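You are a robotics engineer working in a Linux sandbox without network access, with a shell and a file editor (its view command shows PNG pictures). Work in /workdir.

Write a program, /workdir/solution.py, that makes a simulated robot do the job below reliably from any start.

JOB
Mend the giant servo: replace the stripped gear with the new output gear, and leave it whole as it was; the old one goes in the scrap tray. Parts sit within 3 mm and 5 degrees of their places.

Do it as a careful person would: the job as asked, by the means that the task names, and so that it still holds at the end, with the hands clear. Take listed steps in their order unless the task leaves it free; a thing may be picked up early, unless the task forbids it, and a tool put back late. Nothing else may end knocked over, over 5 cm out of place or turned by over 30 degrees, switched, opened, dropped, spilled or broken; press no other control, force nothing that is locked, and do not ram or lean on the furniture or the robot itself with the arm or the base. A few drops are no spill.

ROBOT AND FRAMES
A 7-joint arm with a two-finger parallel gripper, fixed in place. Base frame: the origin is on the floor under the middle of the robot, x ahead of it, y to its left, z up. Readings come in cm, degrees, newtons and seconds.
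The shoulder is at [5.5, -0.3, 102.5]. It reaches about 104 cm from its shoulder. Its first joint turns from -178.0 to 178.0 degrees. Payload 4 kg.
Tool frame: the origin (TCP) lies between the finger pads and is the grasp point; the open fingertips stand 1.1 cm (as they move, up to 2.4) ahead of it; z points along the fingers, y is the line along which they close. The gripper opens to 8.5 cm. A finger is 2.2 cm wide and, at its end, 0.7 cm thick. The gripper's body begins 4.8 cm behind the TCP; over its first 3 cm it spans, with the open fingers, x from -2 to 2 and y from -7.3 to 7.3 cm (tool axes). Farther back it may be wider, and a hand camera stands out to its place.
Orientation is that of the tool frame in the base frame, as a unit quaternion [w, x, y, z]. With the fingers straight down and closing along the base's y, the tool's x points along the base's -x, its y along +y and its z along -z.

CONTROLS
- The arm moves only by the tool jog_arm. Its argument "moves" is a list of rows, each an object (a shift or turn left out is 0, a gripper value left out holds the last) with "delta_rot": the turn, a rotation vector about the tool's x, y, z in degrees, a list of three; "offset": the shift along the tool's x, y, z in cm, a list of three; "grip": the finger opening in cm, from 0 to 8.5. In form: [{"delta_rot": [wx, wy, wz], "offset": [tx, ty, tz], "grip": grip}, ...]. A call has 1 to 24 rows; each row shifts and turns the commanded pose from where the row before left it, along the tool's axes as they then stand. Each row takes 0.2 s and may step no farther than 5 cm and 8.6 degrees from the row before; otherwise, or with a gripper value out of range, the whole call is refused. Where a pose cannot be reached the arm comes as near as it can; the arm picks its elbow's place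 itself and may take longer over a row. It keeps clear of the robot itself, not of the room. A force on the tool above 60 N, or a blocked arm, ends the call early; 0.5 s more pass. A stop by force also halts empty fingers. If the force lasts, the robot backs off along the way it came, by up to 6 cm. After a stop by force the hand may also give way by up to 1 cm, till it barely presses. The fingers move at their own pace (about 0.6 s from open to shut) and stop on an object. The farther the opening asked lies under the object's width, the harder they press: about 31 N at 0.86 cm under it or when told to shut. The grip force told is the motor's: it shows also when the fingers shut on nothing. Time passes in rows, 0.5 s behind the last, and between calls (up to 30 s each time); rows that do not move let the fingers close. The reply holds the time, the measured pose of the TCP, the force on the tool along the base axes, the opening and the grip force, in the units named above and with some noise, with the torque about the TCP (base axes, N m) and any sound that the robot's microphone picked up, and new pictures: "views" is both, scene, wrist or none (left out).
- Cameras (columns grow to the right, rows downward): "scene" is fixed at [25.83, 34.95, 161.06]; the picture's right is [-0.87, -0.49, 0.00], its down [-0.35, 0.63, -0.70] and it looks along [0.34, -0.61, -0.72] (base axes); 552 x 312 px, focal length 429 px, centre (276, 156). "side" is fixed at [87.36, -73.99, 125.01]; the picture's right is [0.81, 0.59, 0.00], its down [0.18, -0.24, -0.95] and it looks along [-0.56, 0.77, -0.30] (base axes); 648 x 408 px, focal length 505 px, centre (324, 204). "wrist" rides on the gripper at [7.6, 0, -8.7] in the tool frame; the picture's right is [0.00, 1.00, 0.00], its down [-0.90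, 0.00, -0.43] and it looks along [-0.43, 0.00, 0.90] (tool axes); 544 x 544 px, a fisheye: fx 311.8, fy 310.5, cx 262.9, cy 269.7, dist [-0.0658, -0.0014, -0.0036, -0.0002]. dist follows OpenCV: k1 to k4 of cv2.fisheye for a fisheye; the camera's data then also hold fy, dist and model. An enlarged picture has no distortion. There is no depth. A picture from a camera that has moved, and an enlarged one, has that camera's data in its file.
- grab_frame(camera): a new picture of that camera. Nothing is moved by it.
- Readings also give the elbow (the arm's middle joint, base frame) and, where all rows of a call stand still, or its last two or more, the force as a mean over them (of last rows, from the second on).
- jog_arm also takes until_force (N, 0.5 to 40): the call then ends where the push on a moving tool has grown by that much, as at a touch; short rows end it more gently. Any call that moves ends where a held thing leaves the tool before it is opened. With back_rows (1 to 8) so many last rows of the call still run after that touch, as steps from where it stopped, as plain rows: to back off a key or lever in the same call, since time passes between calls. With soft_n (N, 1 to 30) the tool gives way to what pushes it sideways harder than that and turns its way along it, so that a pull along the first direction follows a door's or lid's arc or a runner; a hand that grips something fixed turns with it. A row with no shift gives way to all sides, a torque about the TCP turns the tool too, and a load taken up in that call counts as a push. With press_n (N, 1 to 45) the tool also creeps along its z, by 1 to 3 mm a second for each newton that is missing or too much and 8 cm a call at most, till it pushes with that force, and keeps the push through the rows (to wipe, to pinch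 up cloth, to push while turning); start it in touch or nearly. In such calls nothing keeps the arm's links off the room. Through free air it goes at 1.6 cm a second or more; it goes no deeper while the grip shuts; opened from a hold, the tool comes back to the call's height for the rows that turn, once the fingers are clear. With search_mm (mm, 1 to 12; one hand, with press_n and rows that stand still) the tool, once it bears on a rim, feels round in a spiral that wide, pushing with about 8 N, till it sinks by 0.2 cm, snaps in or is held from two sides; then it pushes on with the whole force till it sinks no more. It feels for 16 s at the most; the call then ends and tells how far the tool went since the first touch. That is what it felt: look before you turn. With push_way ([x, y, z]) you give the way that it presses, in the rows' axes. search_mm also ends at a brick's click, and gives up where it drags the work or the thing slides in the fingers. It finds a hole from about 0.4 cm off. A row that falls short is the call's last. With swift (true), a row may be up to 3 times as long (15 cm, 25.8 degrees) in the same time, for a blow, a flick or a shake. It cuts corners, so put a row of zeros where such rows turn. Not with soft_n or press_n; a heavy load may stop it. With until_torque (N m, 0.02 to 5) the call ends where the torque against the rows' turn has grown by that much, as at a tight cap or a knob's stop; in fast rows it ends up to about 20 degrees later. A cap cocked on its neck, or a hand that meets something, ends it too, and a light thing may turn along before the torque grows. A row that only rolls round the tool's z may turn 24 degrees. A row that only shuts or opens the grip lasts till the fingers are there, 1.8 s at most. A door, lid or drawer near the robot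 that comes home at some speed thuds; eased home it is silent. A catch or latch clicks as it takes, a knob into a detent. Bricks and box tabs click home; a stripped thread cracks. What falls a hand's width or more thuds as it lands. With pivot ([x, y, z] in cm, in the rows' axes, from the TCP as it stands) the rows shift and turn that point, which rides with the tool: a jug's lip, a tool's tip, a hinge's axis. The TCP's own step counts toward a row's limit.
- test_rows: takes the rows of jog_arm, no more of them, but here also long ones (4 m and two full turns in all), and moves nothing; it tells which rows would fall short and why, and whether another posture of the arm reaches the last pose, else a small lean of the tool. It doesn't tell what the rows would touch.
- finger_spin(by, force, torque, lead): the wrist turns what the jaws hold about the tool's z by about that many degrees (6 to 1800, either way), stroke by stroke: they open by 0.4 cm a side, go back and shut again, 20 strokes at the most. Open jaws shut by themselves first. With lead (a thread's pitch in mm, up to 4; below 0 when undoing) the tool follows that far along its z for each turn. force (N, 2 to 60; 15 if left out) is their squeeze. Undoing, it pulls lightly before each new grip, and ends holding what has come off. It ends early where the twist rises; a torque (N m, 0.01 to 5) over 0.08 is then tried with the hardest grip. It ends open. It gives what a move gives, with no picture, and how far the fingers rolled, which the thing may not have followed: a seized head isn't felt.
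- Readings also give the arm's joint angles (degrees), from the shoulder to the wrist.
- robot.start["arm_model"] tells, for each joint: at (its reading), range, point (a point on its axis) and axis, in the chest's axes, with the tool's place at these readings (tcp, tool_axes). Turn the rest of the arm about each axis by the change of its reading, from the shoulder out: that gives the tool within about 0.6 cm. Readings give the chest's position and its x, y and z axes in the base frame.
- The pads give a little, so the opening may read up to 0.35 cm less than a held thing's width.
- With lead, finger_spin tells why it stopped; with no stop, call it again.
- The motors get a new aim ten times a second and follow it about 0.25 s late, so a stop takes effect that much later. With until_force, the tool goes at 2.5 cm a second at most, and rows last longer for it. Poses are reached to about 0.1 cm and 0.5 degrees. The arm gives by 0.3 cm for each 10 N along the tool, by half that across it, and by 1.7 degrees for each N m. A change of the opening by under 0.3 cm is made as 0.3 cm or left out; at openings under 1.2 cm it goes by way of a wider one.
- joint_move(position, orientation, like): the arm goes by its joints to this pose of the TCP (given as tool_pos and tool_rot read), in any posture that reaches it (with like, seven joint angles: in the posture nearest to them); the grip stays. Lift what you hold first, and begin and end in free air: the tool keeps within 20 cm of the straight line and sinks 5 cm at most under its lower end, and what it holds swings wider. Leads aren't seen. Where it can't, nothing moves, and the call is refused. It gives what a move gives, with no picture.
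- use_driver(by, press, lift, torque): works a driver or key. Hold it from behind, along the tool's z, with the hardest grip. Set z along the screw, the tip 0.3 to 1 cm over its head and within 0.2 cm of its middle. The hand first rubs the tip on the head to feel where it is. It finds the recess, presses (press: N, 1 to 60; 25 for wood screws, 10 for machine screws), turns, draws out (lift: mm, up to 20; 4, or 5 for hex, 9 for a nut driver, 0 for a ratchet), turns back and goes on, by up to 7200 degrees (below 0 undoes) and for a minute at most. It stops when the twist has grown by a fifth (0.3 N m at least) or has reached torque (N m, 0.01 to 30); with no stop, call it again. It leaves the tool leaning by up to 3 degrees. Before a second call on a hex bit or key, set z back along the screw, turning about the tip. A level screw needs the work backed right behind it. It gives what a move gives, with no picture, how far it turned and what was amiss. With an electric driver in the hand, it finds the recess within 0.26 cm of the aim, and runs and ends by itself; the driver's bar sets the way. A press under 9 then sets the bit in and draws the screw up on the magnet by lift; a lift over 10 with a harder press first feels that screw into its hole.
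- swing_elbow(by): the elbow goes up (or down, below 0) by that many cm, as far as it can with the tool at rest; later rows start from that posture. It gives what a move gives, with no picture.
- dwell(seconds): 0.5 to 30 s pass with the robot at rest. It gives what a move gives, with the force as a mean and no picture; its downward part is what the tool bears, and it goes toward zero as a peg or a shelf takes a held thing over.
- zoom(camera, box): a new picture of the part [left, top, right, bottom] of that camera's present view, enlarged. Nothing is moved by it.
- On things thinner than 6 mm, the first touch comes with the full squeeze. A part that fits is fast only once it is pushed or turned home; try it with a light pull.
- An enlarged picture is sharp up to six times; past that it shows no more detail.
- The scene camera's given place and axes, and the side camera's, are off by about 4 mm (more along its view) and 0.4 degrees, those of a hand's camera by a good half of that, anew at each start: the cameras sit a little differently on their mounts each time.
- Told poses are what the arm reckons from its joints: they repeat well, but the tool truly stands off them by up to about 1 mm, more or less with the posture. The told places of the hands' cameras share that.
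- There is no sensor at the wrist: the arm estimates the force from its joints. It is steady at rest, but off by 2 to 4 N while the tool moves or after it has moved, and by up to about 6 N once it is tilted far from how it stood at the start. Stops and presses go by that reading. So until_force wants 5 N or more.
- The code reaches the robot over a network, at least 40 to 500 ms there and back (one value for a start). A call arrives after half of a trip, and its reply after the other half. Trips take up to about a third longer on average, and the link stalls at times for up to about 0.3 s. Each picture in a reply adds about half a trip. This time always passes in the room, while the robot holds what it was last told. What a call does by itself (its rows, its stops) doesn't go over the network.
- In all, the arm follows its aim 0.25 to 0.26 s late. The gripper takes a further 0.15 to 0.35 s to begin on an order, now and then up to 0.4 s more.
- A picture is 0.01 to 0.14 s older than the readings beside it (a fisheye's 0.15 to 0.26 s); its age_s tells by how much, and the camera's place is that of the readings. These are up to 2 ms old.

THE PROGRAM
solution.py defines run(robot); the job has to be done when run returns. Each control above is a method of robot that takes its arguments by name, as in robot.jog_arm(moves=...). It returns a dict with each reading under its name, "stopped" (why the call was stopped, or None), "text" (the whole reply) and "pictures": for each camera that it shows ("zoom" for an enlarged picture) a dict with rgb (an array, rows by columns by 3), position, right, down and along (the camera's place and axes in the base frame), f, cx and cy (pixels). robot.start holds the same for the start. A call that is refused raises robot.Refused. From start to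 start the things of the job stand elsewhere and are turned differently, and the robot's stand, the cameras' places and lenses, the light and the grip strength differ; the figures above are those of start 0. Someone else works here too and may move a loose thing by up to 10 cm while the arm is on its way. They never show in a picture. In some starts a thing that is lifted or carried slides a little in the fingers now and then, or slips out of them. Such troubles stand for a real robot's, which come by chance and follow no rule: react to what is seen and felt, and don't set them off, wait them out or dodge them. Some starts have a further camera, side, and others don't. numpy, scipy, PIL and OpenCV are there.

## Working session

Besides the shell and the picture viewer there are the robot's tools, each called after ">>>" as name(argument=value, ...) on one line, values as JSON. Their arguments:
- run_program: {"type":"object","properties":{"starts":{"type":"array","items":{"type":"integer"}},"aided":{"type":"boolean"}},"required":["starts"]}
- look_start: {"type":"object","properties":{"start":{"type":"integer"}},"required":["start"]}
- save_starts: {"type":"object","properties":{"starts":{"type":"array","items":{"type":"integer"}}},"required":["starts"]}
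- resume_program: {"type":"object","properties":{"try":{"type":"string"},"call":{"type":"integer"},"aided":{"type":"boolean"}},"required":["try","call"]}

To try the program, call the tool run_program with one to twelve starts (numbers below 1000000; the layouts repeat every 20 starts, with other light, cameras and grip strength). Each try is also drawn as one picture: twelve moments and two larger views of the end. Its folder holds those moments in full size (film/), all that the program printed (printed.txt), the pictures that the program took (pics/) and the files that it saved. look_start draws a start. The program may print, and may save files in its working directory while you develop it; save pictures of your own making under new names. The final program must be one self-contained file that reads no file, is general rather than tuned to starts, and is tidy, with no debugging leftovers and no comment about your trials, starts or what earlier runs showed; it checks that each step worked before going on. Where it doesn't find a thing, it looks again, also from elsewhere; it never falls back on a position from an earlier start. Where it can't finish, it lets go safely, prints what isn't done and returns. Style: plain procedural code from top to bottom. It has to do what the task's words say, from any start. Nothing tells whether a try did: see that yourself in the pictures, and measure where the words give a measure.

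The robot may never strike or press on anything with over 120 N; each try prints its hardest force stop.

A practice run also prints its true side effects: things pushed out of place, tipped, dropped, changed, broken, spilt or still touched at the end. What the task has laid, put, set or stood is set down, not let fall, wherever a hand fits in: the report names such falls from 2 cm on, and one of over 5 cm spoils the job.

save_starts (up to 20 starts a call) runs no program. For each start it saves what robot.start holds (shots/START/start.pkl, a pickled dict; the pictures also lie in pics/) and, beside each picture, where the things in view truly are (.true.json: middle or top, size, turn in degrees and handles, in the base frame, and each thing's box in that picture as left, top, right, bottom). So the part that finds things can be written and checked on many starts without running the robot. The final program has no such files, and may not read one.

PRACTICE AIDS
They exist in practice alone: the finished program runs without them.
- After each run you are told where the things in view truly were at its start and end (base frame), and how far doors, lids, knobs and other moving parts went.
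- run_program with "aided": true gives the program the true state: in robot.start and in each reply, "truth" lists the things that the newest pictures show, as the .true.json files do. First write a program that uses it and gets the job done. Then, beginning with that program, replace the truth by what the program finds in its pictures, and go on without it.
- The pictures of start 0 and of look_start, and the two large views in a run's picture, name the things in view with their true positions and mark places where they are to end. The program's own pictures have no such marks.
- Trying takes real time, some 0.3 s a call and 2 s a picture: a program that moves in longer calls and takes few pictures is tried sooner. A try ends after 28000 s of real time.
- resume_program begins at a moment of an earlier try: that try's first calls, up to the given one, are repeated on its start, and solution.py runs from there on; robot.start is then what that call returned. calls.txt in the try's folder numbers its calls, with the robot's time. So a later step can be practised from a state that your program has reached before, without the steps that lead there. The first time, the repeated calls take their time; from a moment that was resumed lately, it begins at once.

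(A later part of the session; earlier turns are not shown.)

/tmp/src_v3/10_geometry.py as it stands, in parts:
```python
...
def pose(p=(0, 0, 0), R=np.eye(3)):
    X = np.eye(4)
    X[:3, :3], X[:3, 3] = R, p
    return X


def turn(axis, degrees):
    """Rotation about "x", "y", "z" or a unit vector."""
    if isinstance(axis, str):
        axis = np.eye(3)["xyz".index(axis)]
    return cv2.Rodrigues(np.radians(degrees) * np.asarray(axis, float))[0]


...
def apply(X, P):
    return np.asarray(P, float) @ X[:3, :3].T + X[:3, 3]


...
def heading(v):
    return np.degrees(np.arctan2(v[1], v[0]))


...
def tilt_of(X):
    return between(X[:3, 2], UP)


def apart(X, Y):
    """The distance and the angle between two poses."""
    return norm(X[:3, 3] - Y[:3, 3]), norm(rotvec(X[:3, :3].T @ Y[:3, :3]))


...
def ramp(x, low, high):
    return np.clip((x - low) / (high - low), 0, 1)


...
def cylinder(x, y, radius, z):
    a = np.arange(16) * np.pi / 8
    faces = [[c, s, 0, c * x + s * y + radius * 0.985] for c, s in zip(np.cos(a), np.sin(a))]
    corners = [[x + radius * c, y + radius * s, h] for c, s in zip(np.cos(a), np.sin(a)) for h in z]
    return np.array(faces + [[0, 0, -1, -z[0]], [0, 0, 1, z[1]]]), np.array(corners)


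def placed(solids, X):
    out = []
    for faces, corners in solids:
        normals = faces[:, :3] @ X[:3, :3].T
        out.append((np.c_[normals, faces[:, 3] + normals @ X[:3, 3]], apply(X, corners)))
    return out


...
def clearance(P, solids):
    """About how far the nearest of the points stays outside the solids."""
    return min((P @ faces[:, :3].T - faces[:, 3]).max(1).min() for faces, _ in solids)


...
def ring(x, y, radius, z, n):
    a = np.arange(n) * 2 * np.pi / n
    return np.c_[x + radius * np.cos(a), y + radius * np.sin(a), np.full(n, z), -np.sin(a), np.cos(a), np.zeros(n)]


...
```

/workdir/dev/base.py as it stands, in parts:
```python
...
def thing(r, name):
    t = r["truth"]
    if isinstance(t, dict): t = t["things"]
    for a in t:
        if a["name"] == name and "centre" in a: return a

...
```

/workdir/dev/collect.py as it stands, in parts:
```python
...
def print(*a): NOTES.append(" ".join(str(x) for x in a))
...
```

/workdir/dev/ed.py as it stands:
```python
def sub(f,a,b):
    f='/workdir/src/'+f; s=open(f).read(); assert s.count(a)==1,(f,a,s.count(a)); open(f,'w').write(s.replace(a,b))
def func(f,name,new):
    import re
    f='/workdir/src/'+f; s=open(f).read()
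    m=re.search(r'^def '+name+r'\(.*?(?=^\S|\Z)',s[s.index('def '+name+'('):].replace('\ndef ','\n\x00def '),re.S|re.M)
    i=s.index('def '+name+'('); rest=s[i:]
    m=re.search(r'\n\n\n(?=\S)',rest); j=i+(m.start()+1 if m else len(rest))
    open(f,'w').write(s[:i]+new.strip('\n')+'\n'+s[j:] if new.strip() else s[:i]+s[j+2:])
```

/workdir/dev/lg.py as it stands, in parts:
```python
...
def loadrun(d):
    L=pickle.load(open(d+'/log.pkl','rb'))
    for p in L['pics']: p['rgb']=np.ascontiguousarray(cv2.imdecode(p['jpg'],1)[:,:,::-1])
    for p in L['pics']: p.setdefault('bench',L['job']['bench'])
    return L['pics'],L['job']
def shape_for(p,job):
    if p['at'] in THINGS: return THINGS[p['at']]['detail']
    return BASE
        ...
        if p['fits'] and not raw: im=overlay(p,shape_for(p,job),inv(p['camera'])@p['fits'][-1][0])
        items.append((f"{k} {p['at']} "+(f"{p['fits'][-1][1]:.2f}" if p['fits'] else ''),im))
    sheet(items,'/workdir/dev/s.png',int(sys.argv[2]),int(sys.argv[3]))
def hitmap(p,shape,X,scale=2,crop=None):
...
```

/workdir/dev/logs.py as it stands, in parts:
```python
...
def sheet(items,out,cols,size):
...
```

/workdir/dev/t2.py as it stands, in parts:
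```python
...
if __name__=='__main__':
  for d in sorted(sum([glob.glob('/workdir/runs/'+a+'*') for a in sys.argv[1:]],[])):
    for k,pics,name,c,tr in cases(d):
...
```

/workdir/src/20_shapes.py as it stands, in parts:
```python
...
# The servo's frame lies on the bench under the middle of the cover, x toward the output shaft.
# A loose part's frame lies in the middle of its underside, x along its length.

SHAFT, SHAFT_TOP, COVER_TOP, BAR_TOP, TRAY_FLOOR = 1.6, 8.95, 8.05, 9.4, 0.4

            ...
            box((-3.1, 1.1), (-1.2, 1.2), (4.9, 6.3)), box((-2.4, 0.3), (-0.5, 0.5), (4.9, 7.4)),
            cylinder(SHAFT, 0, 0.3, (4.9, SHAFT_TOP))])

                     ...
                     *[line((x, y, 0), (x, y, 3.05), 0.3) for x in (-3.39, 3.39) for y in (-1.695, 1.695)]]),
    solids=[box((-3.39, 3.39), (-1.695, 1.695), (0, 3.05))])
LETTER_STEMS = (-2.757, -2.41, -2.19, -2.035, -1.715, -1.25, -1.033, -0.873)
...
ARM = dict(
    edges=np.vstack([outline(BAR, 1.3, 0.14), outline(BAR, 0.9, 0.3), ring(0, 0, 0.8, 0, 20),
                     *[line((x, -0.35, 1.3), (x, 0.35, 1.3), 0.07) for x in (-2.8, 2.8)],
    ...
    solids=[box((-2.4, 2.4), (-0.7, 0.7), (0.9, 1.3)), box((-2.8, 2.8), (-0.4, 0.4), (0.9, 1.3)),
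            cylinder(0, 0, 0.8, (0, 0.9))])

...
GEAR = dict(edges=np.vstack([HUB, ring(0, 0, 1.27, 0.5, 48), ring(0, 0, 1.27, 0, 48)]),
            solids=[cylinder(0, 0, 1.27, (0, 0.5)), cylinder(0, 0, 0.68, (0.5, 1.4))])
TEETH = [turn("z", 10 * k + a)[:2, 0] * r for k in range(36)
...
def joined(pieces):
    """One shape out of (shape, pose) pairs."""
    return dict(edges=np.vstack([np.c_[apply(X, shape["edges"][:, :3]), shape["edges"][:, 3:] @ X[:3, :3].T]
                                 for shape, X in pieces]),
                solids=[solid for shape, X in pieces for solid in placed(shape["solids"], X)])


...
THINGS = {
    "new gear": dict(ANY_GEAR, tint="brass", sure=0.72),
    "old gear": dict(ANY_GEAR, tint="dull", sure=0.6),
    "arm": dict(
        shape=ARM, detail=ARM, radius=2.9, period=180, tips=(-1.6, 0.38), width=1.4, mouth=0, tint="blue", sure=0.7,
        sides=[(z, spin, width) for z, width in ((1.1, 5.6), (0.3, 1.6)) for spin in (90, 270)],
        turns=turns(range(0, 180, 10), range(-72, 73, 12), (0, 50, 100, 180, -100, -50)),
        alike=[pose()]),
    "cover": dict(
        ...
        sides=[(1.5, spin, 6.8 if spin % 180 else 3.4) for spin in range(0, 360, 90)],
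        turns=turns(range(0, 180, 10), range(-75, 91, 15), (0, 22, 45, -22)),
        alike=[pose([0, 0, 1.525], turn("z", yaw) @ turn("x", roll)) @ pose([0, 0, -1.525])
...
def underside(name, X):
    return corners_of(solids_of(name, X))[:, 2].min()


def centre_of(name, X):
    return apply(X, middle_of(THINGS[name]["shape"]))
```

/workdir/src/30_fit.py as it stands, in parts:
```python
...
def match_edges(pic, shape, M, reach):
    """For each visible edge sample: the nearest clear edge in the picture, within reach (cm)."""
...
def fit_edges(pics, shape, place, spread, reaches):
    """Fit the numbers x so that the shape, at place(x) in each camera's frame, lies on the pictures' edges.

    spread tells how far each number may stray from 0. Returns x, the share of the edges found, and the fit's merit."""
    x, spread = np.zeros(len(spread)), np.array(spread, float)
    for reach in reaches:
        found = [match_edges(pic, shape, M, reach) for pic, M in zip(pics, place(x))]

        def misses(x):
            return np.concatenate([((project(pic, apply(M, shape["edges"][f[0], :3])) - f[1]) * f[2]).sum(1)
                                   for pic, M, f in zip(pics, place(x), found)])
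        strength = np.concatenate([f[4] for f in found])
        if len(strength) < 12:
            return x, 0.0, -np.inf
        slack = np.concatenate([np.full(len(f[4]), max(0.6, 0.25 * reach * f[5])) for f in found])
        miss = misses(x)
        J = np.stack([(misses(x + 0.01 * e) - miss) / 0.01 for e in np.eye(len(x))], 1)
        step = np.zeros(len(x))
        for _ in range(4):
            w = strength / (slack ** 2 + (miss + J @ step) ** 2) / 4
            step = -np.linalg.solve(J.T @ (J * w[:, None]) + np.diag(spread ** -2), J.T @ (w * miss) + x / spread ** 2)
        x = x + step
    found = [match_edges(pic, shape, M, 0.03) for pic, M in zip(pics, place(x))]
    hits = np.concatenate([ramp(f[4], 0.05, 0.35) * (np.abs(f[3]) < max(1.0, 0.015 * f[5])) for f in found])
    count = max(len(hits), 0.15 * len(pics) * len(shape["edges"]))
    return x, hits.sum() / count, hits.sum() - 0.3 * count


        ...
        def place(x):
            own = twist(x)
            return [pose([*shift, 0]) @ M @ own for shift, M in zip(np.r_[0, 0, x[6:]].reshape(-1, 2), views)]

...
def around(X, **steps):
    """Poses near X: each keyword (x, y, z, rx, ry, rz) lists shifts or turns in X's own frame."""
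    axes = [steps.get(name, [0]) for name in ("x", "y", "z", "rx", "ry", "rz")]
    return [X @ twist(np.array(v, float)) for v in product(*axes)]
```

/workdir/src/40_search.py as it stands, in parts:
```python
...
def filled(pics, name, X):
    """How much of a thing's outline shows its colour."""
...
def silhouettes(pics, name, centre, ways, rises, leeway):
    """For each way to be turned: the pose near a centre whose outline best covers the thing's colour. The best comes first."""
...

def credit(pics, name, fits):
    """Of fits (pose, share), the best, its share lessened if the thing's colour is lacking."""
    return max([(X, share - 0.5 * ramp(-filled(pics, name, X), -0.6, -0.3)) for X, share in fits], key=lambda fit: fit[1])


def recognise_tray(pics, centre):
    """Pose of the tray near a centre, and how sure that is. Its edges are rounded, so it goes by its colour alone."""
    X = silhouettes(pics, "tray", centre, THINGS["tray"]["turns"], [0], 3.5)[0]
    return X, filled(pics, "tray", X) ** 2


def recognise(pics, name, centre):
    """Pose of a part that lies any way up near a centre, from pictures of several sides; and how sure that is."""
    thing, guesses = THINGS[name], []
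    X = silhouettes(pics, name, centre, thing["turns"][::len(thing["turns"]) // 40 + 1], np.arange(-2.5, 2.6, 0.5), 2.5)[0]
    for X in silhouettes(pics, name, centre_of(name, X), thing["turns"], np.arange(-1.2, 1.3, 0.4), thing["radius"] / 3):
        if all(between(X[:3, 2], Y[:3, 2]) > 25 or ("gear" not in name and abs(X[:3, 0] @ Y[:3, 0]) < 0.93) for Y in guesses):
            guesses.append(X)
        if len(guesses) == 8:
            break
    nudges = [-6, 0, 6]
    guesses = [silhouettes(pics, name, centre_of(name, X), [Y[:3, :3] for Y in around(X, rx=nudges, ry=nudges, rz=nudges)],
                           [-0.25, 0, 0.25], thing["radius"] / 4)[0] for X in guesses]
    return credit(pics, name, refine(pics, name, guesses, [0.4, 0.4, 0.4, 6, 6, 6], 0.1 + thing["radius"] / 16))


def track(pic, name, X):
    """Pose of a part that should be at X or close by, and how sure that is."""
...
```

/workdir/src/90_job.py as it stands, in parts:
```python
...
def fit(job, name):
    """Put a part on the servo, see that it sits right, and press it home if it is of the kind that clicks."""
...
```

```bash
cd /workdir && python3 dev/sum.py 015_start45 | cut -c1-190 | head -16; echo; python3 dev/sum.py 015_start46 | cut -c1-190 | grep -v "score -0\|score 0\.[01]" | head -50
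```

```text
== 015_start45 cpu 694 t 1491.4 pics 202 calls 443 j2min 15.2 j3max 61.8 j6max 97.9 {'pick_up': 16, 'find': 16, 'put_on': 0, 'line_up': 0, 'set_aside': 2, 'press_home': 0}
   recognise new gear p14 score 0.87 fill 0.94 from [0.1, -0.4, 0.1] S[-20.5, 7.7, 0.6] t0 TRUE d[-0.11, -0.04, -0.23] dyaw103 tilt0
   INJECTED DROP
   LOST {'old gear'} at S[5.7, 0.8, 14.4] t172.7
   recognise old gear p26 score 0.51 fill 0.81 from [0.1, -0.2, -0.3] S[7.8, -1.2, 1.0] t118 TRUE d[-0.01, 0.02, -0.07] dyaw133 tilt119
   recognise old gear p29 score -0.29 fill 0.00 from [-0.7, -1.7, 2.4] S[-1.5, 0.6, 5.7] t131 TRUE d[1.81, 9.35, 4.66] dyaw14 tilt119
   recognise old gear p32 score -0.39 fill 0.01 from [1.9, -0.9, 0.1] S[17.1, -0.5, 0.6] t134 TRUE d[0.67, -9.28, -0.47] dyaw-62 tilt119
   plan_grip None
   -> pick_up False
   recognise old gear p39 score 0.53 fill 0.83 from [0.1, -0.2, -0.3] S[7.8, -1.2, 1.0] t118 TRUE d[-0.04, 0.03, -0.07] dyaw133 tilt119
   recognise old gear p42 score -0.24 fill 0.07 from [0.1, -1.2, 1.6] S[-0.9, -0.3, 6.5] t71 TRUE d[0.94, 8.76, 5.41] dyaw42 tilt119
   recognise old gear p45 score -0.23 fill 0.02 from [0.4, 0.1, 1.9] S[17.8, -0.5, 0.7] t106 TRUE d[0.63, -9.96, -0.33] dyaw-113 tilt119
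   plan_grip None
   -> pick_up False
   recognise old gear p52 score 0.53 fill 0.82 from [0.1, -0.2, -0.3] S[7.8, -1.2, 1.0] t118 TRUE d[-0.03, 0.04, -0.06] dyaw134 tilt119
   recognise old gear p55 score -0.04 fill 0.02 from [-0.7, -0.4, 2.1] S[-0.2, 0.6, 6.0] t84 TRUE d[1.8, 7.98, 4.97] dyaw-112 tilt119

== 015_start46 cpu 661 t 1404.4 pics 170 calls 396 j2min 15.2 j3max 55.5 j6max 114.2 {'pick_up': 6, 'find': 4, 'put_on': 2, 'line_up': 1, 'set_aside': 2, 'press_home': 0}
   UNTWIST joint_move [-4.9, 39.3, 8.5, 32.4, -5.7, 106.8, -97.9]
   recognise new gear p14 score 0.85 fill 0.96 from [-0.0, -0.1, 0.0] S[-14.7, 0.9, 0.7] t0 TRUE d[0.03, -0.06, -0.04] dyaw3 tilt0
   INJECTED DROP
   LOST {'cover'} at S[0.0, -0.0, 15.0] t253.1
   -> put_on False
   recognise cover p39 score 0.35 fill 0.68 from [0.1, 0.5, 2.5] S[-3.6, 0.0, 3.5] t108 TRUE d[26.13, 9.16, 87.74] dyaw-21 tilt90
   recognise cover p45 score 0.39 fill 0.71 from [-0.3, -3.2, 1.1] S[0.9, -0.3, 4.9] t26 TRUE d[25.8, 4.58, 89.17] dyaw-66 tilt90
   recognise cover p51 score 0.25 fill 0.68 from [0.3, 2.5, 1.6] S[-1.8, -0.1, 4.4] t44 TRUE d[26.0, 7.36, 88.64] dyaw-88 tilt90
   recognise cover p54 score 0.22 fill 0.65 from [0.2, 0.1, -1.1] S[-16.8, -2.6, 2.6] t91 TRUE d[23.59, 22.33, 86.88] dyaw-39 tilt90
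   recognise cover p57 score 0.35 fill 0.72 from [-0.2, -3.3, 1.1] S[0.5, -0.4, 4.9] t36 TRUE d[25.71, 4.98, 89.17] dyaw97 tilt90
   recognise cover p66 score 0.25 fill 0.70 from [-0.5, 1.1, 3.2] S[-2.0, -0.1, 4.7] t40 TRUE d[26.07, 7.52, 88.94] dyaw95 tilt90
   recognise cover p69 score 0.59 fill 0.67 from [-0.6, -3.8, 1.1] S[0.1, -0.5, 4.9] t18 TRUE d[25.66, 5.42, 89.17] dyaw-72 tilt90
   recognise cover p72 score 0.20 fill 0.65 from [0.1, -0.2, -1.3] S[-16.9, -2.5, 2.8] t90 TRUE d[23.65, 22.37, 87.11] dyaw32 tilt90
   plan_grip cover w3.4 o5.4 tilt 18 lean 28 post [69.0, 59.0, 21.0, 101.0, 90.0]
   examine cover p79 share 0.31/-0.19 fill 0.19 NONE [63.12, -7.61, 89.39] h-90.3 t18.3 TRUE d[25.7, 5.35, 89.14] dyaw-72 tilt90
   recognise cover p85 score 0.32 fill 0.59 from [0.2, 0.6, 2.1] S[-3.3, -0.0, 3.9] t92 TRUE d[26.09, 8.78, 88.2] dyaw-80 tilt90
   recognise cover p88 score 0.42 fill 0.62 from [0.0, -3.2, 1.0] S[0.6, -0.6, 5.0] t14 TRUE d[25.48, 4.88, 89.31] dyaw-72 tilt90
   recognise cover p91 score 0.20 fill 0.62 from [0.1, 0.0, -1.4] S[-16.9, -2.5, 2.9] t92 TRUE d[23.67, 22.37, 87.21] dyaw-63 tilt90
   recognise cover p97 score 0.33 fill 0.71 from [0.5, 1.1, 1.4] S[-3.3, -0.4, 4.6] t73 TRUE d[25.73, 8.84, 88.85] dyaw154 tilt90
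   recognise cover p100 score 0.21 fill 0.66 from [0.2, 0.0, -1.1] S[-16.8, -2.6, 2.6] t91 TRUE d[23.57, 22.37, 86.91] dyaw-37 tilt90
   recognise cover p103 score 0.35 fill 0.61 from [-0.2, -3.3, 1.2] S[0.6, -0.4, 4.8] t35 TRUE d[25.69, 4.94, 89.04] dyaw-83 tilt90
   recognise cover p112 score 0.29 fill 0.53 from [-0.9, -3.7, 1.5] S[0.2, -0.7, 4.5] t23 TRUE d[25.41, 5.35, 88.72] dyaw108 tilt90
   recognise cover p115 score 0.34 fill 0.72 from [1.0, 0.3, 1.7] S[-3.4, -0.1, 4.3] t72 TRUE d[26.0, 8.87, 88.6] dyaw139 tilt90
   recognise cover p118 score 0.41 fill 0.66 from [-0.1, -0.4, -1.6] S[-16.8, -2.3, 3.1] t85 TRUE d[23.84, 22.34, 87.41] dyaw-25 tilt90
   recognise cover p124 score 0.42 fill 0.62 from [0.3, -3.5, 0.9] S[1.3, 14.4, 0.6] t97 TRUE d[40.51, 4.13, 84.87] dyaw-72 tilt90
   recognise cover p130 score 0.30 fill 0.62 from [0.2, 1.8, 1.4] S[-2.1, 0.4, 4.6] t24 TRUE d[26.53, 7.63, 88.82] dyaw-73 tilt90
   recognise cover p133 score 0.39 fill 0.65 from [0.4, -2.7, 1.3] S[1.4, -0.5, 4.7] t26 TRUE d[25.64, 4.13, 88.99] dyaw-73 tilt90
   recognise cover p136 score 0.36 fill 0.62 from [0.3, -0.1, -2.3] S[-16.9, -2.5, 3.8] t82 TRUE d[23.71, 22.47, 88.11] dyaw163 tilt90
   recognise cover p142 score 0.44 fill 0.65 from [0.6, -3.2, -0.4] S[1.3, 14.3, 1.9] t103 TRUE d[40.39, 4.13, 86.21] dyaw108 tilt90
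   recognise cover p145 score 0.43 fill 0.66 from [-0.0, -2.4, 0.7] S[-3.4, 14.4, 0.8] t101 TRUE d[40.54, 8.83, 85.09] dyaw-72 tilt90
   recognise cover p151 score 0.27 fill 0.76 from [-0.7, 1.9, 1.7] S[-1.5, -0.2, 4.7] t48 TRUE d[25.96, 7.0, 88.99] dyaw102 tilt90
   recognise cover p154 score 0.24 fill 0.46 from [-1.2, -3.3, 1.8] S[0.1, -0.2, 4.7] t14 TRUE d[25.94, 5.45, 88.92] dyaw-72 tilt90
   recognise cover p157 score 0.43 fill 0.62 from [-0.1, -0.2, -2.6] S[-16.9, -2.3, 4.1] t85 TRUE d[23.86, 22.39, 88.39] dyaw-28 tilt90
   recognise cover p163 score 0.35 fill 0.57 from [0.2, -3.9, 0.4] S[1.1, 14.4, 1.1] t104 TRUE d[40.53, 4.32, 85.39] dyaw-75 tilt90
   recognise cover p169 score 0.35 fill 0.57 from [-2.1, 0.7, 0.9] S[-4.0, 14.5, 0.6] t102 TRUE d[40.62, 9.48, 84.86] dyaw107 tilt90
```

```bash
cd /workdir && cat > dev/v.py <<'E'
from lg import *
# usage: v.py cols size run:k[r] ...
items=[]; cache={}
for a in sys.argv[3:]:
    r,ks=a.split(':'); d=glob.glob('/workdir/runs/'+r.replace('_','_start'))[0]
    if d not in cache: cache={d:loadrun(d)}
    P,job=cache[d]
    for k in ks.split(','):
        if k=='map': items.append(('map',np.dstack([job['clutter'][::-1]*255]*3).astype(np.uint8))); continue
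        raw=k.endswith('r'); p=P[int(k.rstrip('r'))]; im=p['rgb']
        if p['fits'] and not raw: im=hitmap(p,shape_for(p,job),p['fits'][-1][0])
        items.append((f"{r} {k} {p['at']} "+(f"{p['fits'][-1][1]:.2f}" if p['fits'] else ''),im))
sheet(items,'/workdir/dev/s.png',int(sys.argv[1]),int(sys.argv[2]))
E
python3 dev/v.py 4 350 015_43:19r,20r,21r,21,40,41,42,42r 015_44:29r,30r,31r,31 015_45:27r,28r,29r,29
```

```text
(no output)
```

View /workdir/dev/s.png

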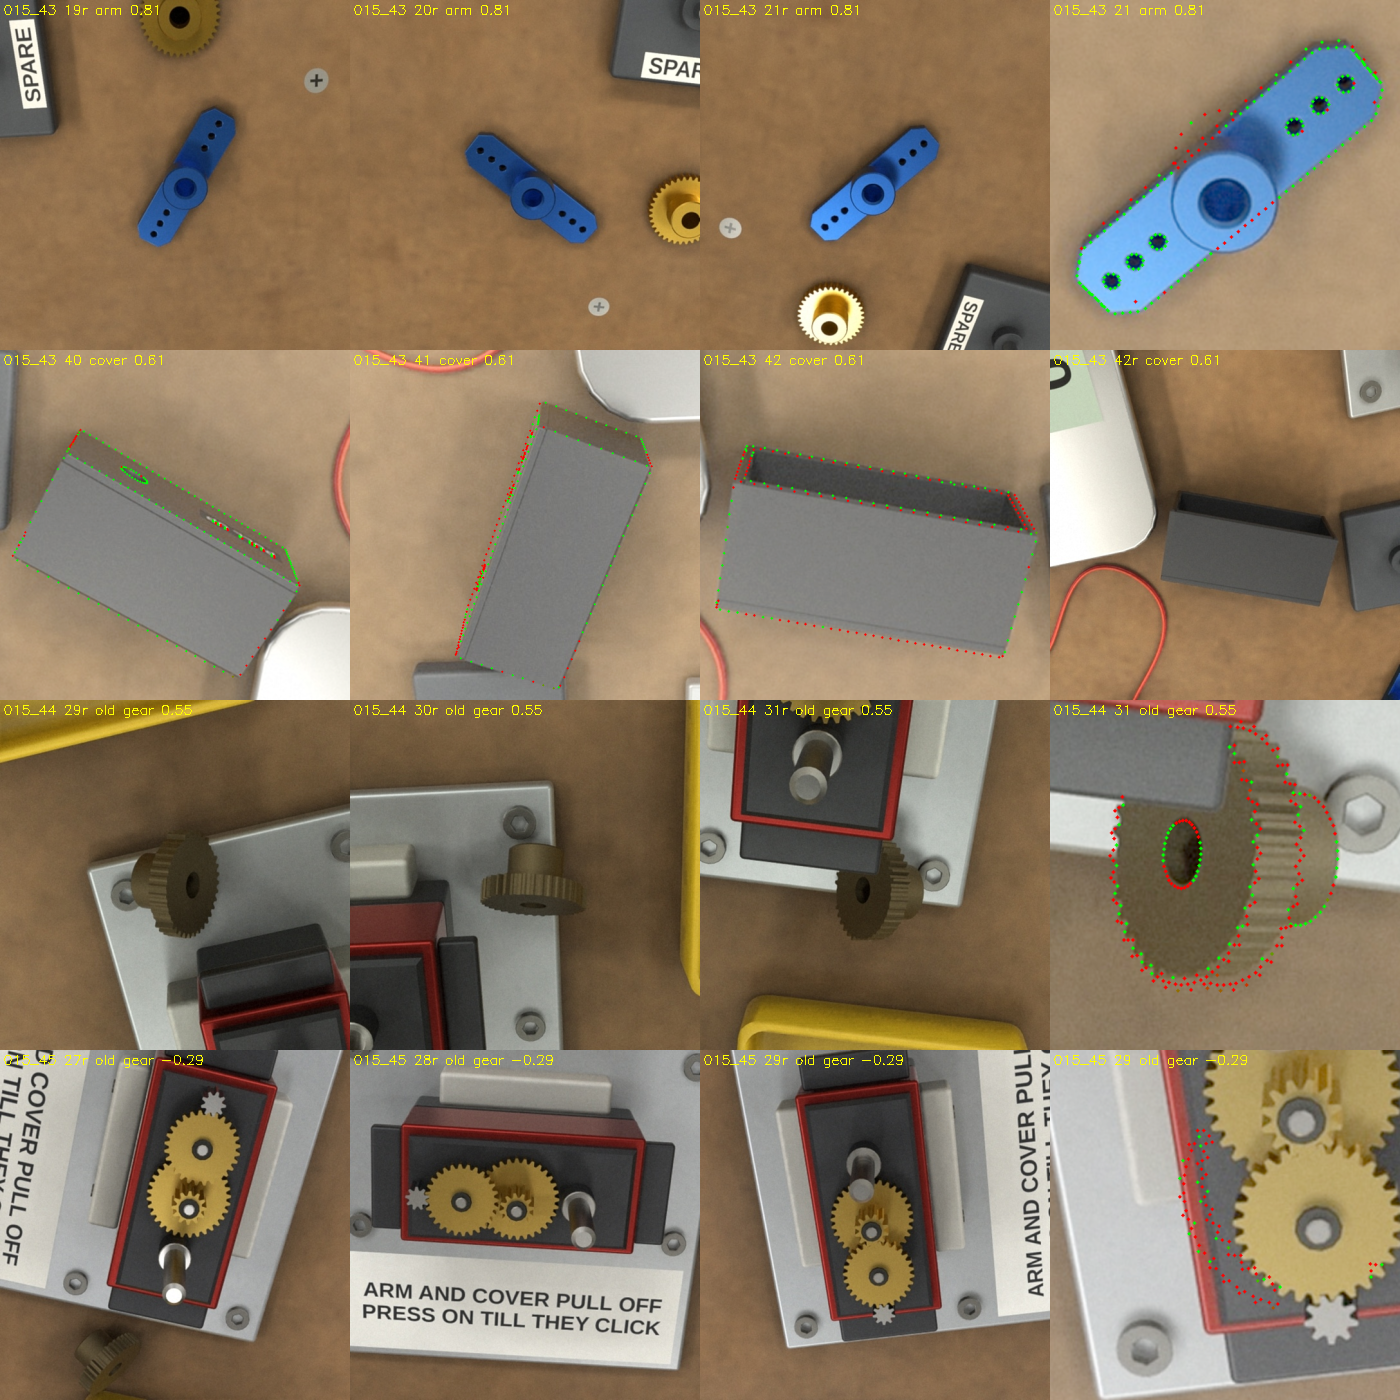

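```bash
cd /workdir && for d in runs/00[9]_* runs/01[0-3]_*; do [ -f $d/notes.txt ] && grep -q "LOST" $d/notes.txt && { echo $d; grep -n "LOST\|^ *pick_up\|^ *put_on\|^ *set_aside" $d/notes.txt | grep -B2 LOST | cut -c1-120 | grep -v "^--"; }; done | head -70
```

```text
runs/010_start14
27:  set_aside  #49 t95.1
33:  pick_up old gear #57 t110.8
36:    LOST {'old gear'}
41:  pick_up old gear #71 t134.2
52:  pick_up new gear #91 t168.2
58:    LOST {'new gear'}
82:  pick_up cover #142 t272.5
86:  put_on  #152 t287.1
88:    LOST {'cover'}
runs/012_start24
27:  set_aside  #44 t95.1
33:  pick_up old gear #51 t111.3
37:  LOST {'old gear'} at S[13.5, 2.4, 8.0] t127.7
runs/012_start28
23:  pick_up cover #36 t83.5
27:  set_aside  #44 t101.1
31:    LOST {'cover'} at S[-21.2, 5.1, 9.9] t106.7
43:  pick_up old gear #57 t124.7
47:  LOST {'old gear'} at S[12.2, 2.3, 8.1] t148.2
57:  pick_up old gear #78 t175.1
61:    LOST {'old gear'} at S[8.2, -1.5, 5.7] t199.8
82:  pick_up new gear #119 t271.1
86:  put_on  #128 t289.3
88:    LOST {'new gear'} at S[-8.1, 6.7, 8.1] t292.2
runs/012_start31
23:  pick_up cover #36 t76.1
27:  set_aside  #44 t91.9
34:    LOST {'cover'} at S[-6.6, 0.2, 14.6] t100.3
194:  put_on  #197 t376.4
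196:  set_aside  #197 t376.4
210:    LOST {'cover'} at S[-14.8, 2.9, 9.5] t402.5
```

```bash
cd /workdir && cat > dev/t3.py <<'E'
from lg import *
N={"new gear": "output gear", "old gear": "stripped gear", "arm": "output arm", "cover": "gear cover"}
def loose(pics,name,X,tol):
    shape=THINGS[name]['detail']; h=n=0
    for p in pics:
        seen,pts,normal,off,st,sc=match_edges(p,shape,inv(p['camera'])@X,tol*1.5)
        h+=(ramp(st,0.05,0.35)*(np.abs(off)<max(1.0,tol*sc))).sum(); n+=len(st)
    return h/max(n,0.15*len(pics)*len(shape['edges']))
for d in sorted(sum([glob.glob('/workdir/runs/'+a+'*') for a in sys.argv[1:]],[])):
    P,job=loadrun(d); rows=[]
    for k,p in enumerate(P):
        if 'guess' in p and isinstance(p['guess'],np.ndarray) and p['guess'].shape==(3,):
            name=p['at']; tr=p['truth'].get(N[name]); X,s=p['fits'][-1]; pics=P[k-2:k+1]
            ok=norm(centre_of(name,X)-tr['centre'])<1
            E=apply(X,THINGS[name]['shape']['edges'][:,:3])
            depth=max(-clearance(apply(inv(p['camera']),E),p['blockers']),job['bench']-underside(name,X))
            f=filled(pics,name,X)
            if ok or (f>0.5 and depth<0.6): rows.append((name,ok,k,round(s,2),round(loose(pics,name,X,0.04),2),round(loose(pics,name,X,0.07),2),round(f,2),round(depth,2),round(tilt_of(X))))
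    seen={}
    for r in sorted(rows):
        seen[r[:2]]=seen.get(r[:2],0)+1
        if seen[r[:2]]<=(4 if r[1] else 12): print(d[-8:],*r)
E
python3 dev/t3.py 015
```

```text
_start43 arm True 21 0.81 0.83 0.91 0.81 0.88 1
_start43 cover False 33 0.23 0.16 0.28 0.77 -0.55 99
_start43 cover False 45 0.22 0.25 0.29 0.77 0.01 94
_start43 cover False 60 0.2 0.22 0.29 0.85 0.51 81
_start43 cover False 78 0.16 0.2 0.26 0.83 0.51 87
_start43 cover False 90 0.19 0.14 0.19 0.82 0.31 142
_start43 cover False 99 0.22 0.08 0.27 0.81 0.15 81
_start43 cover False 102 0.35 0.38 0.48 0.71 0.57 86
_start43 cover False 111 0.43 0.44 0.54 0.6 0.51 80
_start43 cover True 30 0.53 0.44 0.6 0.9 0.31 90
_start43 cover True 42 0.61 0.73 0.91 0.88 -0.02 90
_start43 cover True 57 0.5 0.65 0.77 0.9 0.1 93
_start43 cover True 96 0.47 0.25 0.34 0.92 0.84 80
_start43 new gear True 14 0.87 0.89 0.94 0.94 -0.01 0
_start44 cover True 23 0.8 0.79 0.94 0.86 0.14 180
_start44 new gear True 14 0.87 0.89 0.94 0.96 0.03 15
_start44 old gear True 31 0.55 0.62 0.71 0.87 -0.03 121
_start44 old gear True 44 0.56 0.62 0.72 0.86 -0.01 121
_start44 old gear True 57 0.55 0.63 0.72 0.86 -0.02 121
_start44 old gear True 70 0.55 0.64 0.73 0.85 -0.07 121
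_start45 new gear True 14 0.87 0.63 0.76 0.94 0.09 0
_start45 old gear True 26 0.51 0.4 0.54 0.8 0.03 118
_start45 old gear True 39 0.53 0.44 0.63 0.81 0.03 118
_start45 old gear True 52 0.53 0.4 0.59 0.81 0.02 118
_start45 old gear True 65 0.53 0.49 0.6 0.82 0.0 118
_start46 cover False 42 0.18 0.2 0.26 0.61 0.46 88
_start46 cover False 60 0.06 0.07 0.1 1.0 -2.45 124
_start46 cover False 72 0.2 0.11 0.24 0.65 0.58 90
_start46 cover False 75 0.06 0.08 0.1 1.0 -1.34 156
_start46 cover False 78 0.06 0.06 0.09 1.0 0.1 144
_start46 cover False 85 0.32 0.25 0.38 0.59 0.46 92
_start46 cover False 91 0.2 0.13 0.21 0.61 0.52 92
_start46 cover False 106 0.09 0.09 0.12 0.99 -1.08 122
_start46 cover False 115 0.34 0.36 0.42 0.72 0.58 72
_start46 cover False 118 0.41 0.43 0.48 0.65 0.51 85
_start46 cover False 121 0.05 0.07 0.08 1.0 -0.9 117
_start46 cover False 136 0.36 0.39 0.46 0.62 -0.11 82
_start46 new gear True 14 0.85 0.82 0.9 0.96 0.01 0
```

```bash
cd /workdir && cat > dev/e1.py <<'E'
from ed import *
sub('30_fit.py','''    found = [match_edges(pic, shape, M, 0.03) for pic, M in zip(pics, place(x))]
    hits = np.concatenate([ramp(f[4], 0.05, 0.35) * (np.abs(f[3]) < max(1.0, 0.015 * f[5])) for f in found])
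    count = max(len(hits), 0.15 * len(pics) * len(shape["edges"]))
    return x, hits.sum() / count, hits.sum() - 0.3 * count
''','''    found = [match_edges(pic, shape, M, 2 * shape["play"]) for pic, M in zip(pics, place(x))]
    near, exact = (np.concatenate([ramp(f[4], 0.05, 0.35) * (np.abs(f[3]) < max(1.0, play * f[5])) for f in found])
                   for play in (shape["play"], 0.015))
    count = max(len(near), 0.15 * len(pics) * len(shape["edges"]))
    return x, near.sum() / count, (near + exact).sum() - 0.6 * count
''')
sub('20_shapes.py','''# A loose part's frame lies in the middle of its underside, x along its length.
''','''# A loose part's frame lies in the middle of its underside, x along its length.
# A shape has edges to be found in pictures, the play by which the true edges may lie off them, and solids.
''')
sub('20_shapes.py','''cylinder(SHAFT, 0, 0.3, (4.9, SHAFT_TOP))])''','''cylinder(SHAFT, 0, 0.3, (4.9, SHAFT_TOP))], play=0.015)''')
sub('20_shapes.py','''(-1.695, 1.695), (0, 3.05))])''','''(-1.695, 1.695), (0, 3.05))], play=0.045)''')
sub('20_shapes.py','''            cylinder(0, 0, 0.8, (0, 0.9))])''','''            cylinder(0, 0, 0.8, (0, 0.9))], play=0.02)''')
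sub('20_shapes.py','''cylinder(0, 0, 0.68, (0.5, 1.4))])''','''cylinder(0, 0, 0.68, (0.5, 1.4))], play=0.02)''')
sub('20_shapes.py','''ring(0, 0, 0.8, 0, 20),''','''ring(0, 0, 0.8, 0, 36), ring(0, 0, 0.35, 0, 24),''')
sub('20_shapes.py','''        alike=[pose()]),''','''        alike=[pose(), pose([0, 0, 2.2], turn("x", 180))]),''')
sub('20_shapes.py','''placed(shape["solids"], X)])''','''placed(shape["solids"], X)], play=0.015)''')
func('40_search.py','credit','''
def credit(pics, name, fits):
    """Of fits (pose, share), the best, its share lessened if the thing's colour is lacking or it has no room there."""
    def doubt(X):
        points = apply(inv(pics[0]["camera"]) @ X, THINGS[name]["shape"]["edges"][:, :3])
        sunk = max(pics[0]["bench"] - underside(name, X), -clearance(points, pics[0]["blockers"]))
        return 0.6 * ramp(-filled(pics, name, X), -0.72, -0.3) + 0.3 * ramp(sunk, 0.3, 0.7)

    return max([(X, share - doubt(X)) for X, share in fits], key=lambda fit: fit[1])
''')
E
python3 dev/e1.py
cat > dev/t2.py <<'E'
from lg import *
N={"new gear": "output gear", "old gear": "stripped gear", "arm": "output arm", "cover": "gear cover"}
def cases(d,maxd=3,most=4):
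    P,job=loadrun(d); n={}
    for k,p in enumerate(P):
        if 'guess' in p and isinstance(p['guess'],np.ndarray) and p['guess'].shape==(3,):
            name=p['at']; tr=p['truth'].get(N[name])
            if tr and norm(p['guess']-tr['centre'])<maxd:
                key=(name,tuple(np.round(tr['centre']))); n[key]=n.get(key,0)+1
                if n[key]<=(most if tr['tilt']>30 else 1): yield k,P[k-2:k+1],name,p['guess'],tr
if __name__=='__main__':
  for d in sorted(sum([glob.glob('/workdir/runs/'+a+'*') for a in sys.argv[1:]],[])):
    for k,pics,name,c,tr in cases(d):
        if name=='new gear' and tr['tilt']<5: continue
        t=time.time(); X,s=recognise(pics,name,c); t=time.time()-t
        single=[track(p,name,X) for p in pics]
        print(d[-11:],k,name,f"{s:.2f} fill {filled(pics,name,X):.2f}",np.round(centre_of(name,X)-tr['centre'],2),round(tilt_of(X)),tr['tilt'],'up',round(heading(X[:3,2])),f"{t:.0f}s",'single',[(round(float(q),2),round(float(norm(centre_of(name,Y)-centre_of(name,X))),2),round(apart(X,Y)[1])) for Y,q in single],flush=True)
E
python3 dev/t2.py 015
```

```text
015_start43 21 arm 0.68 fill 0.80 [-0.01  0.01 -0.03] 179 180 up 165 12s single [(0.63, 0.26, 3), (0.77, 0.16, 2), (0.75, 0.19, 2)]
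015_start43 30 cover 0.65 fill 0.91 [-0.09  0.07 -0.28] 89 90 up -113 9s single [(0.51, 0.28, 1), (0.64, 0.29, 1), (0.57, 0.31, 2)]
015_start43 42 cover 0.70 fill 0.88 [-0.06  0.09 -0.04] 90 90 up 67 11s single [(0.88, 0.04, 1), (0.93, 0.12, 3), (0.72, 0.32, 1)]
015_start43 57 cover 0.54 fill 0.90 [-0.17 -0.1   0.04] 80 90 up -113 11s single [(0.44, 0.11, 5), (0.69, 0.45, 1), (0.74, 0.45, 1)]
015_start43 75 cover 0.65 fill 0.89 [-0.14  0.07 -0.1 ] 93 90 up 68 11s single [(0.78, 0.13, 3), (0.77, 0.42, 2), (0.77, 0.06, 3)]
015_start44 14 new gear 0.85 fill 0.95 [-0.11  0.04 -0.05] 15 16 up 170 8s single [(0.87, 0.0, 10), (0.82, 0.02, 0), (0.88, 0.03, 0)]
015_start44 23 cover 0.88 fill 0.86 [-0.11  0.06 -0.14] 180 180 up -38 10s single [(0.9, 0.16, 1), (0.84, 0.03, 1), (0.89, 0.1, 2)]
015_start44 31 old gear 0.57 fill 0.86 [-0.12 -0.02  0.03] 121 122 up -7 11s single [(0.6, 0.03, 0), (0.58, 0.1, 9), (0.58, 0.04, 10)]
015_start44 44 old gear 0.58 fill 0.86 [-0.11 -0.01  0.01] 121 122 up -7 7s single [(0.57, 0.02, 0), (0.57, 0.11, 9), (0.57, 0.03, 10)]
015_start44 57 old gear 0.57 fill 0.85 [-0.12 -0.01  0.04] 121 122 up -7 12s single [(0.59, 0.0, 0), (0.57, 0.03, 9), (0.57, 0.01, 0)]
015_start44 70 old gear 0.56 fill 0.85 [-0.1   0.01  0.07] 121 122 up -7 10s single [(0.58, 0.02, 0), (0.56, 0.03, 2), (0.57, 0.04, 10)]
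015_start45 26 old gear 0.52 fill 0.80 [-0.01  0.03 -0.07] 118 119 up 157 7s single [(0.55, 0.02, 0), (0.55, 0.06, 0), (0.5, 0.1, 0)]
015_start45 39 old gear 0.53 fill 0.81 [-0.04  0.03 -0.07] 118 119 up 157 8s single [(0.57, 0.01, 0), (0.55, 0.07, 1), (0.49, 0.05, 10)]
015_start45 52 old gear 0.55 fill 0.81 [-0.03  0.04 -0.05] 118 119 up 157 9s single [(0.56, 0.01, 0), (0.58, 0.06, 0), (0.52, 0.08, 10)]
015_start45 65 old gear 0.53 fill 0.82 [-0.03  0.07 -0.04] 118 119 up 157 11s single [(0.56, 0.02, 0), (0.54, 0.03, 10), (0.51, 0.09, 0)]
```

```bash
cd /workdir && cat > dev/t4.py <<'E'
from t2 import *
import lg
d='runs/015_start43'
G=recognise.__globals__
s0=G['settle']; f0=G['fit_edges']; last={}
def fe(*a):
    o=f0(*a); last[round(o[1],6)]=o[0]; return o
G['fit_edges']=fe
def st(pics,shape,guesses,spread,reach):
    out=s0(pics,shape,guesses,spread,reach)
    print('  settle',len(guesses),len(shape['edges']),[(np.round(centre_of(name,X)-tr['centre'],2).tolist(),round(tilt_of(X)),round(heading(X[:3,2])),round(float(q),2)) for X,q in out[:3]],np.round(last[round(out[0][1],6)][6:],2))
    return out
G['settle']=st
for k,pics,name,c,tr in cases(d):
    if name!='cover': continue
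    print(k); X,s=recognise(pics,name,c)
E
python3 dev/t4.py
```

```text
30
  settle 8 210 [([-0.07, 0.03, -0.35], 7, 72, 0.52), ([-0.47, 0.26, 0.35], 19, 19, 0.34), ([-0.17, -0.16, 0.35], 36, 67, 0.3)] [-0.01  0.08 -0.03  0.01]
  settle 6 210 [([-0.07, 0.05, -0.28], 7, 70, 0.49), ([0.08, -0.05, -0.36], 12, 11, 0.43), ([-0.32, 0.19, 0.34], 21, 12, 0.36)] [ 0.01  0.06 -0.03  0.03]
  settle 16 350 [([-0.06, 0.13, -0.2], 87, -112, 0.48), ([-0.09, 0.05, -0.09], 96, 68, 0.51), ([-0.06, 0.12, -0.25], 87, -113, 0.46)] [-0.    0.03 -0.01 -0.02]
  settle 5 350 [([-0.09, 0.07, -0.28], 89, -113, 0.65)] [-0.04  0.03 -0.03  0.11]
  settle 5 350 [([-0.09, 0.08, -0.05], 92, 69, 0.62)] [-0.01  0.    0.04  0.02]
  settle 5 350 [([-0.1, 0.04, -0.4], 90, -113, 0.64), ([-0.07, 0.12, -0.12], 89, -113, 0.59)] [-0.08  0.03 -0.04  0.14]
42
  settle 8 210 [([-0.06, 0.06, -0.16], 6, 79, 0.47), ([-0.51, 0.21, 0.46], 23, -28, 0.3), ([-0.01, 0.09, 0.35], 56, 68, 0.27)] [ 0.01  0.02  0.09 -0.01]
  settle 6 210 [([-0.06, 0.08, -0.09], 6, 71, 0.49), ([-0.52, 0.2, 0.38], 21, -28, 0.3), ([-0.45, 0.4, 0.4], 24, -5, 0.28)] [ 0.02  0.01 -0.03 -0.05]
  settle 16 350 [([-0.05, 0.15, 0.0], 92, 67, 0.66), ([-0.04, 0.15, 0.03], 92, 67, 0.64), ([-0.09, 0.02, -0.04], 83, -113, 0.45)] [ 0.04 -0.   -0.01 -0.04]
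  settle 5 350 [([-0.06, 0.09, -0.04], 90, 67, 0.7)] [-0.03 -0.01 -0.01  0.05]
  settle 5 350 [([-0.06, 0.1, -0.04], 90, 67, 0.7)] [-0.    0.   -0.01  0.05]
  settle 5 350 [([-0.09, 0.04, -0.02], 85, -112, 0.47)] [ 0.04  0.    0.01 -0.06]
57
  settle 8 210 [([-0.06, 0.05, -0.23], 7, 69, 0.49), ([-0.22, -0.22, 0.35], 36, 66, 0.31), ([-0.41, 0.0, 0.54], 22, 38, 0.31)] [-0.04  0.04 -0.04 -0.01]
  settle 9 210 [([-0.06, 0.05, -0.23], 7, 70, 0.48), ([-0.42, -0.3, 0.71], 14, 38, 0.44), ([-0.44, -0.28, 0.49], 17, 25, 0.39)] [-0.04  0.04 -0.04 -0.01]
  settle 16 350 [([-0.36, -0.34, 0.5], 103, 67, 0.51), ([-0.14, -0.07, -0.04], 80, -113, 0.49), ([-0.14, -0.07, -0.06], 80, -113, 0.49)] [ 0.04 -0.02 -0.01  0.02]
  settle 5 350 [([-0.36, -0.35, 0.5], 103, 67, 0.49)] [ 0.03 -0.02 -0.01  0.01]
  settle 5 350 [([-0.17, -0.1, 0.04], 80, -113, 0.54)] [ 0.   -0.02  0.01 -0.05]
  settle 5 350 [([-0.15, -0.1, 0.03], 80, -113, 0.52)] [ 0.01 -0.01  0.01 -0.04]
75
  settle 8 210 [([-0.17, 0.11, -0.18], 7, 57, 0.51), ([-0.05, 0.18, 0.69], 12, 101, 0.43), ([-0.38, 0.05, 0.22], 19, 34, 0.36)] [ 0.03 -0.02  0.06  0.03]
  settle 9 210 [([0.08, 0.2, 0.67], 10, 69, 0.54), ([-0.17, 0.11, -0.18], 7, 57, 0.52), ([-0.4, 0.05, 0.11], 19, 34, 0.36)] [ 0.07 -0.02 -0.05 -0.1 ]
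  settle 16 350 [([-0.18, 0.01, -0.12], 97, 69, 0.53), ([-0.18, 0.03, -0.14], 97, 69, 0.53), ([0.09, 0.19, 0.67], 170, -113, 0.44)] [ 0.04  0.02  0.02 -0.03]
  settle 5 350 [([-0.12, -0.04, -0.01], 97, 67, 0.59)] [-0.01 -0.03  0.03 -0.06]
  settle 5 350 [([-0.14, 0.07, -0.1], 93, 68, 0.65), ([-0.14, -0.08, 0.0], 99, 67, 0.58)] [ 0.   -0.01  0.01  0.  ]
  settle 5 350 [([0.11, 0.16, 0.78], 170, -114, 0.42)] [ 0.02 -0.01 -0.02 -0.12]
```

```bash
cd /workdir && cat > dev/e1.py <<'E'
from ed import *
sub('20_shapes.py','range(-75, 91, 15), (0, 22, 45, -22)),','range(-75, 91, 15), np.arange(-67.5, 91, 22.5)),')
sub('40_search.py','''    guesses = [silhouettes(pics, name, centre_of(name, X), [Y[:3, :3] for Y in around(X, rx=nudges, ry=nudges, rz=nudges)],
                           [-0.25, 0, 0.25], thing["radius"] / 4)[0] for X in guesses]
''','''    guesses = [silhouettes(pics, name, centre_of(name, X), [pose(R=turn("z", a))[:3, :3] @ Y[:3, :3] for a in nudges
                                                            for Y in around(X, rx=tips, ry=tips)],
                           [-0.25, 0, 0.25], thing["radius"] / 4)[0] for X in guesses for tips in ([0], nudges)]
''')
sub('40_search.py','''pose(R=turn("z", a))[:3, :3] @ Y''','''turn("z", a) @ Y''')
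sub('40_search.py','nudges = [-6, 0, 6]','nudges = [-5, 0, 5]')
E
python3 dev/e1.py; python3 dev/t4.py; python3 dev/t2.py 015_start44 015_start45 | cut -c1-90
```

```text
30
  settle 16 210 [([-2.62, 0.9, -0.04], 77, -112, 0.29), ([-2.65, 1.06, -0.35], 91, 69, 0.31), ([-0.5, 0.21, 0.91], 91, 65, 0.29)] [ 0.05 -0.   -0.01  0.02]
  settle 9 210 [([-2.66, 0.89, -0.13], 80, -113, 0.34), ([-2.62, 1.04, -0.49], 90, 67, 0.33), ([-2.58, 0.96, -0.32], 96, 66, 0.25)] [ 0.02  0.01  0.02 -0.02]
  settle 16 350 [([-2.65, 0.9, -0.11], 100, 67, 0.34), ([-2.65, 0.9, -0.11], 100, 67, 0.33), ([-2.64, 0.9, -0.11], 80, -113, 0.31)] [ 0.03  0.01  0.02 -0.04]
  settle 5 350 [([-2.65, 0.9, -0.11], 100, 67, 0.34)] [ 0.03  0.01  0.02 -0.04]
  settle 5 350 [([-2.65, 0.9, -0.11], 100, 67, 0.33)] [ 0.03  0.01  0.02 -0.04]
  settle 5 350 [([-2.7, 0.88, -0.12], 78, -114, 0.35)] [ 0.    0.01  0.   -0.02]
42
  settle 16 210 [([-0.06, 0.08, -0.09], 90, 67, 0.85), ([-0.12, -0.05, -0.04], 80, -113, 0.55), ([-0.25, -0.27, 0.11], 70, -112, 0.5)] [ 0.02  0.01 -0.01 -0.02]
  settle 6 210 [([-0.06, 0.09, -0.07], 90, 67, 0.86), ([-0.12, -0.04, 0.04], 85, -113, 0.63)] [ 0.02  0.01 -0.   -0.03]
  settle 16 350 [([-0.05, 0.08, -0.08], 90, 67, 0.77), ([-0.06, 0.08, -0.12], 90, 67, 0.73), ([-0.07, 0.1, -0.08], 90, -113, 0.67)] [ 0.01  0.02  0.04 -0.01]
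  settle 5 350 [([-0.05, 0.09, -0.05], 90, 67, 0.76)] [ 0.02  0.01 -0.   -0.03]
  settle 5 350 [([-0.06, 0.09, -0.05], 90, 67, 0.77)] [ 0.01  0.01  0.02 -0.02]
  settle 5 350 [([-0.07, 0.1, -0.09], 90, -113, 0.67)] [ 0.02  0.    0.02 -0.02]
57
  settle 16 210 [([-0.09, 0.07, -0.02], 90, 67, 0.85), ([-0.22, -0.23, -0.13], 78, -113, 0.55), ([-0.07, 0.0, -0.36], 7, 70, 0.51)] [-0.01 -0.02 -0.01  0.  ]
  settle 6 210 [([-0.09, 0.07, -0.01], 90, 67, 0.85), ([-0.03, 0.16, -0.29], 91, 67, 0.73), ([-0.2, -0.21, -0.1], 79, -113, 0.62)] [-0.01 -0.02 -0.01 -0.  ]
  settle 16 350 [([-0.09, 0.06, 0.01], 90, 67, 0.75), ([-0.09, 0.06, -0.0], 90, 67, 0.71), ([-0.09, 0.09, -0.03], 91, -113, 0.68)] [-0.02 -0.03  0.   -0.01]
  settle 5 350 [([-0.09, 0.06, 0.01], 90, 67, 0.75)] [-0.02 -0.03  0.   -0.01]
  settle 5 350 [([-0.03, 0.11, -0.16], 90, 67, 0.71)] [ 0.04  0.06 -0.07  0.07]
  settle 5 350 [([-0.09, 0.09, -0.03], 91, -113, 0.68)] [-0.01 -0.01 -0.02 -0.01]
75
  settle 16 210 [([-0.08, 0.06, -0.02], 90, 67, 0.85), ([-0.17, -0.19, -0.25], 79, -113, 0.59), ([-0.04, 0.0, -0.44], 6, 75, 0.55)] [-0.02 -0.03 -0.   -0.02]
  settle 9 210 [([-0.08, 0.06, -0.02], 90, 67, 0.85), ([-0.02, 0.16, -0.3], 91, 67, 0.73), ([-0.17, -0.19, -0.26], 79, -113, 0.58)] [-0.02 -0.03 -0.   -0.02]
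  settle 16 350 [([-0.09, 0.07, -0.02], 90, 67, 0.82), ([-0.1, 0.1, -0.09], 90, 67, 0.77), ([-0.02, 0.13, -0.29], 91, 68, 0.72)] [ 0.03 -0.03  0.01 -0.01]
  settle 5 350 [([-0.03, 0.1, -0.14], 90, 67, 0.82)] [ 0.06  0.04 -0.04  0.05]
  settle 5 350 [([-0.09, 0.07, -0.02], 90, 67, 0.77)] [-0.01 -0.03  0.01 -0.01]
  settle 5 350 [([-0.11, 0.11, -0.1], 90, 67, 0.79)] [-0.   -0.05  0.02  0.04]
015_start44 14 new gear 0.85 fill 0.95 [-0.11  0.04 -0.05] 15 16 up 170 11s single [(0.87,
015_start44 23 cover 0.88 fill 0.86 [-0.11  0.07 -0.14] 180 180 up -72 15s single [(0.9, 0
015_start44 31 old gear 0.57 fill 0.86 [-0.12 -0.02  0.03] 121 122 up -7 13s single [(0.6,
015_start44 44 old gear 0.58 fill 0.86 [-0.11 -0.01  0.01] 121 122 up -7 14s single [(0.57
015_start44 57 old gear 0.56 fill 0.86 [-0.12 -0.01  0.03] 121 122 up -7 15s single [(0.58
015_start44 70 old gear 0.57 fill 0.86 [-0.1   0.01  0.07] 121 122 up -7 19s single [(0.58
015_start45 26 old gear 0.52 fill 0.80 [-0.01  0.03 -0.07] 118 119 up 157 28s single [(0.5
015_start45 39 old gear 0.53 fill 0.81 [-0.04  0.03 -0.07] 118 119 up 157 29s single [(0.5
015_start45 52 old gear 0.55 fill 0.81 [-0.03  0.04 -0.05] 118 119 up 157 20s single [(0.5
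015_start45 65 old gear 0.53 fill 0.82 [-0.03  0.07 -0.04] 118 119 up 157 18s single [(0.5
```

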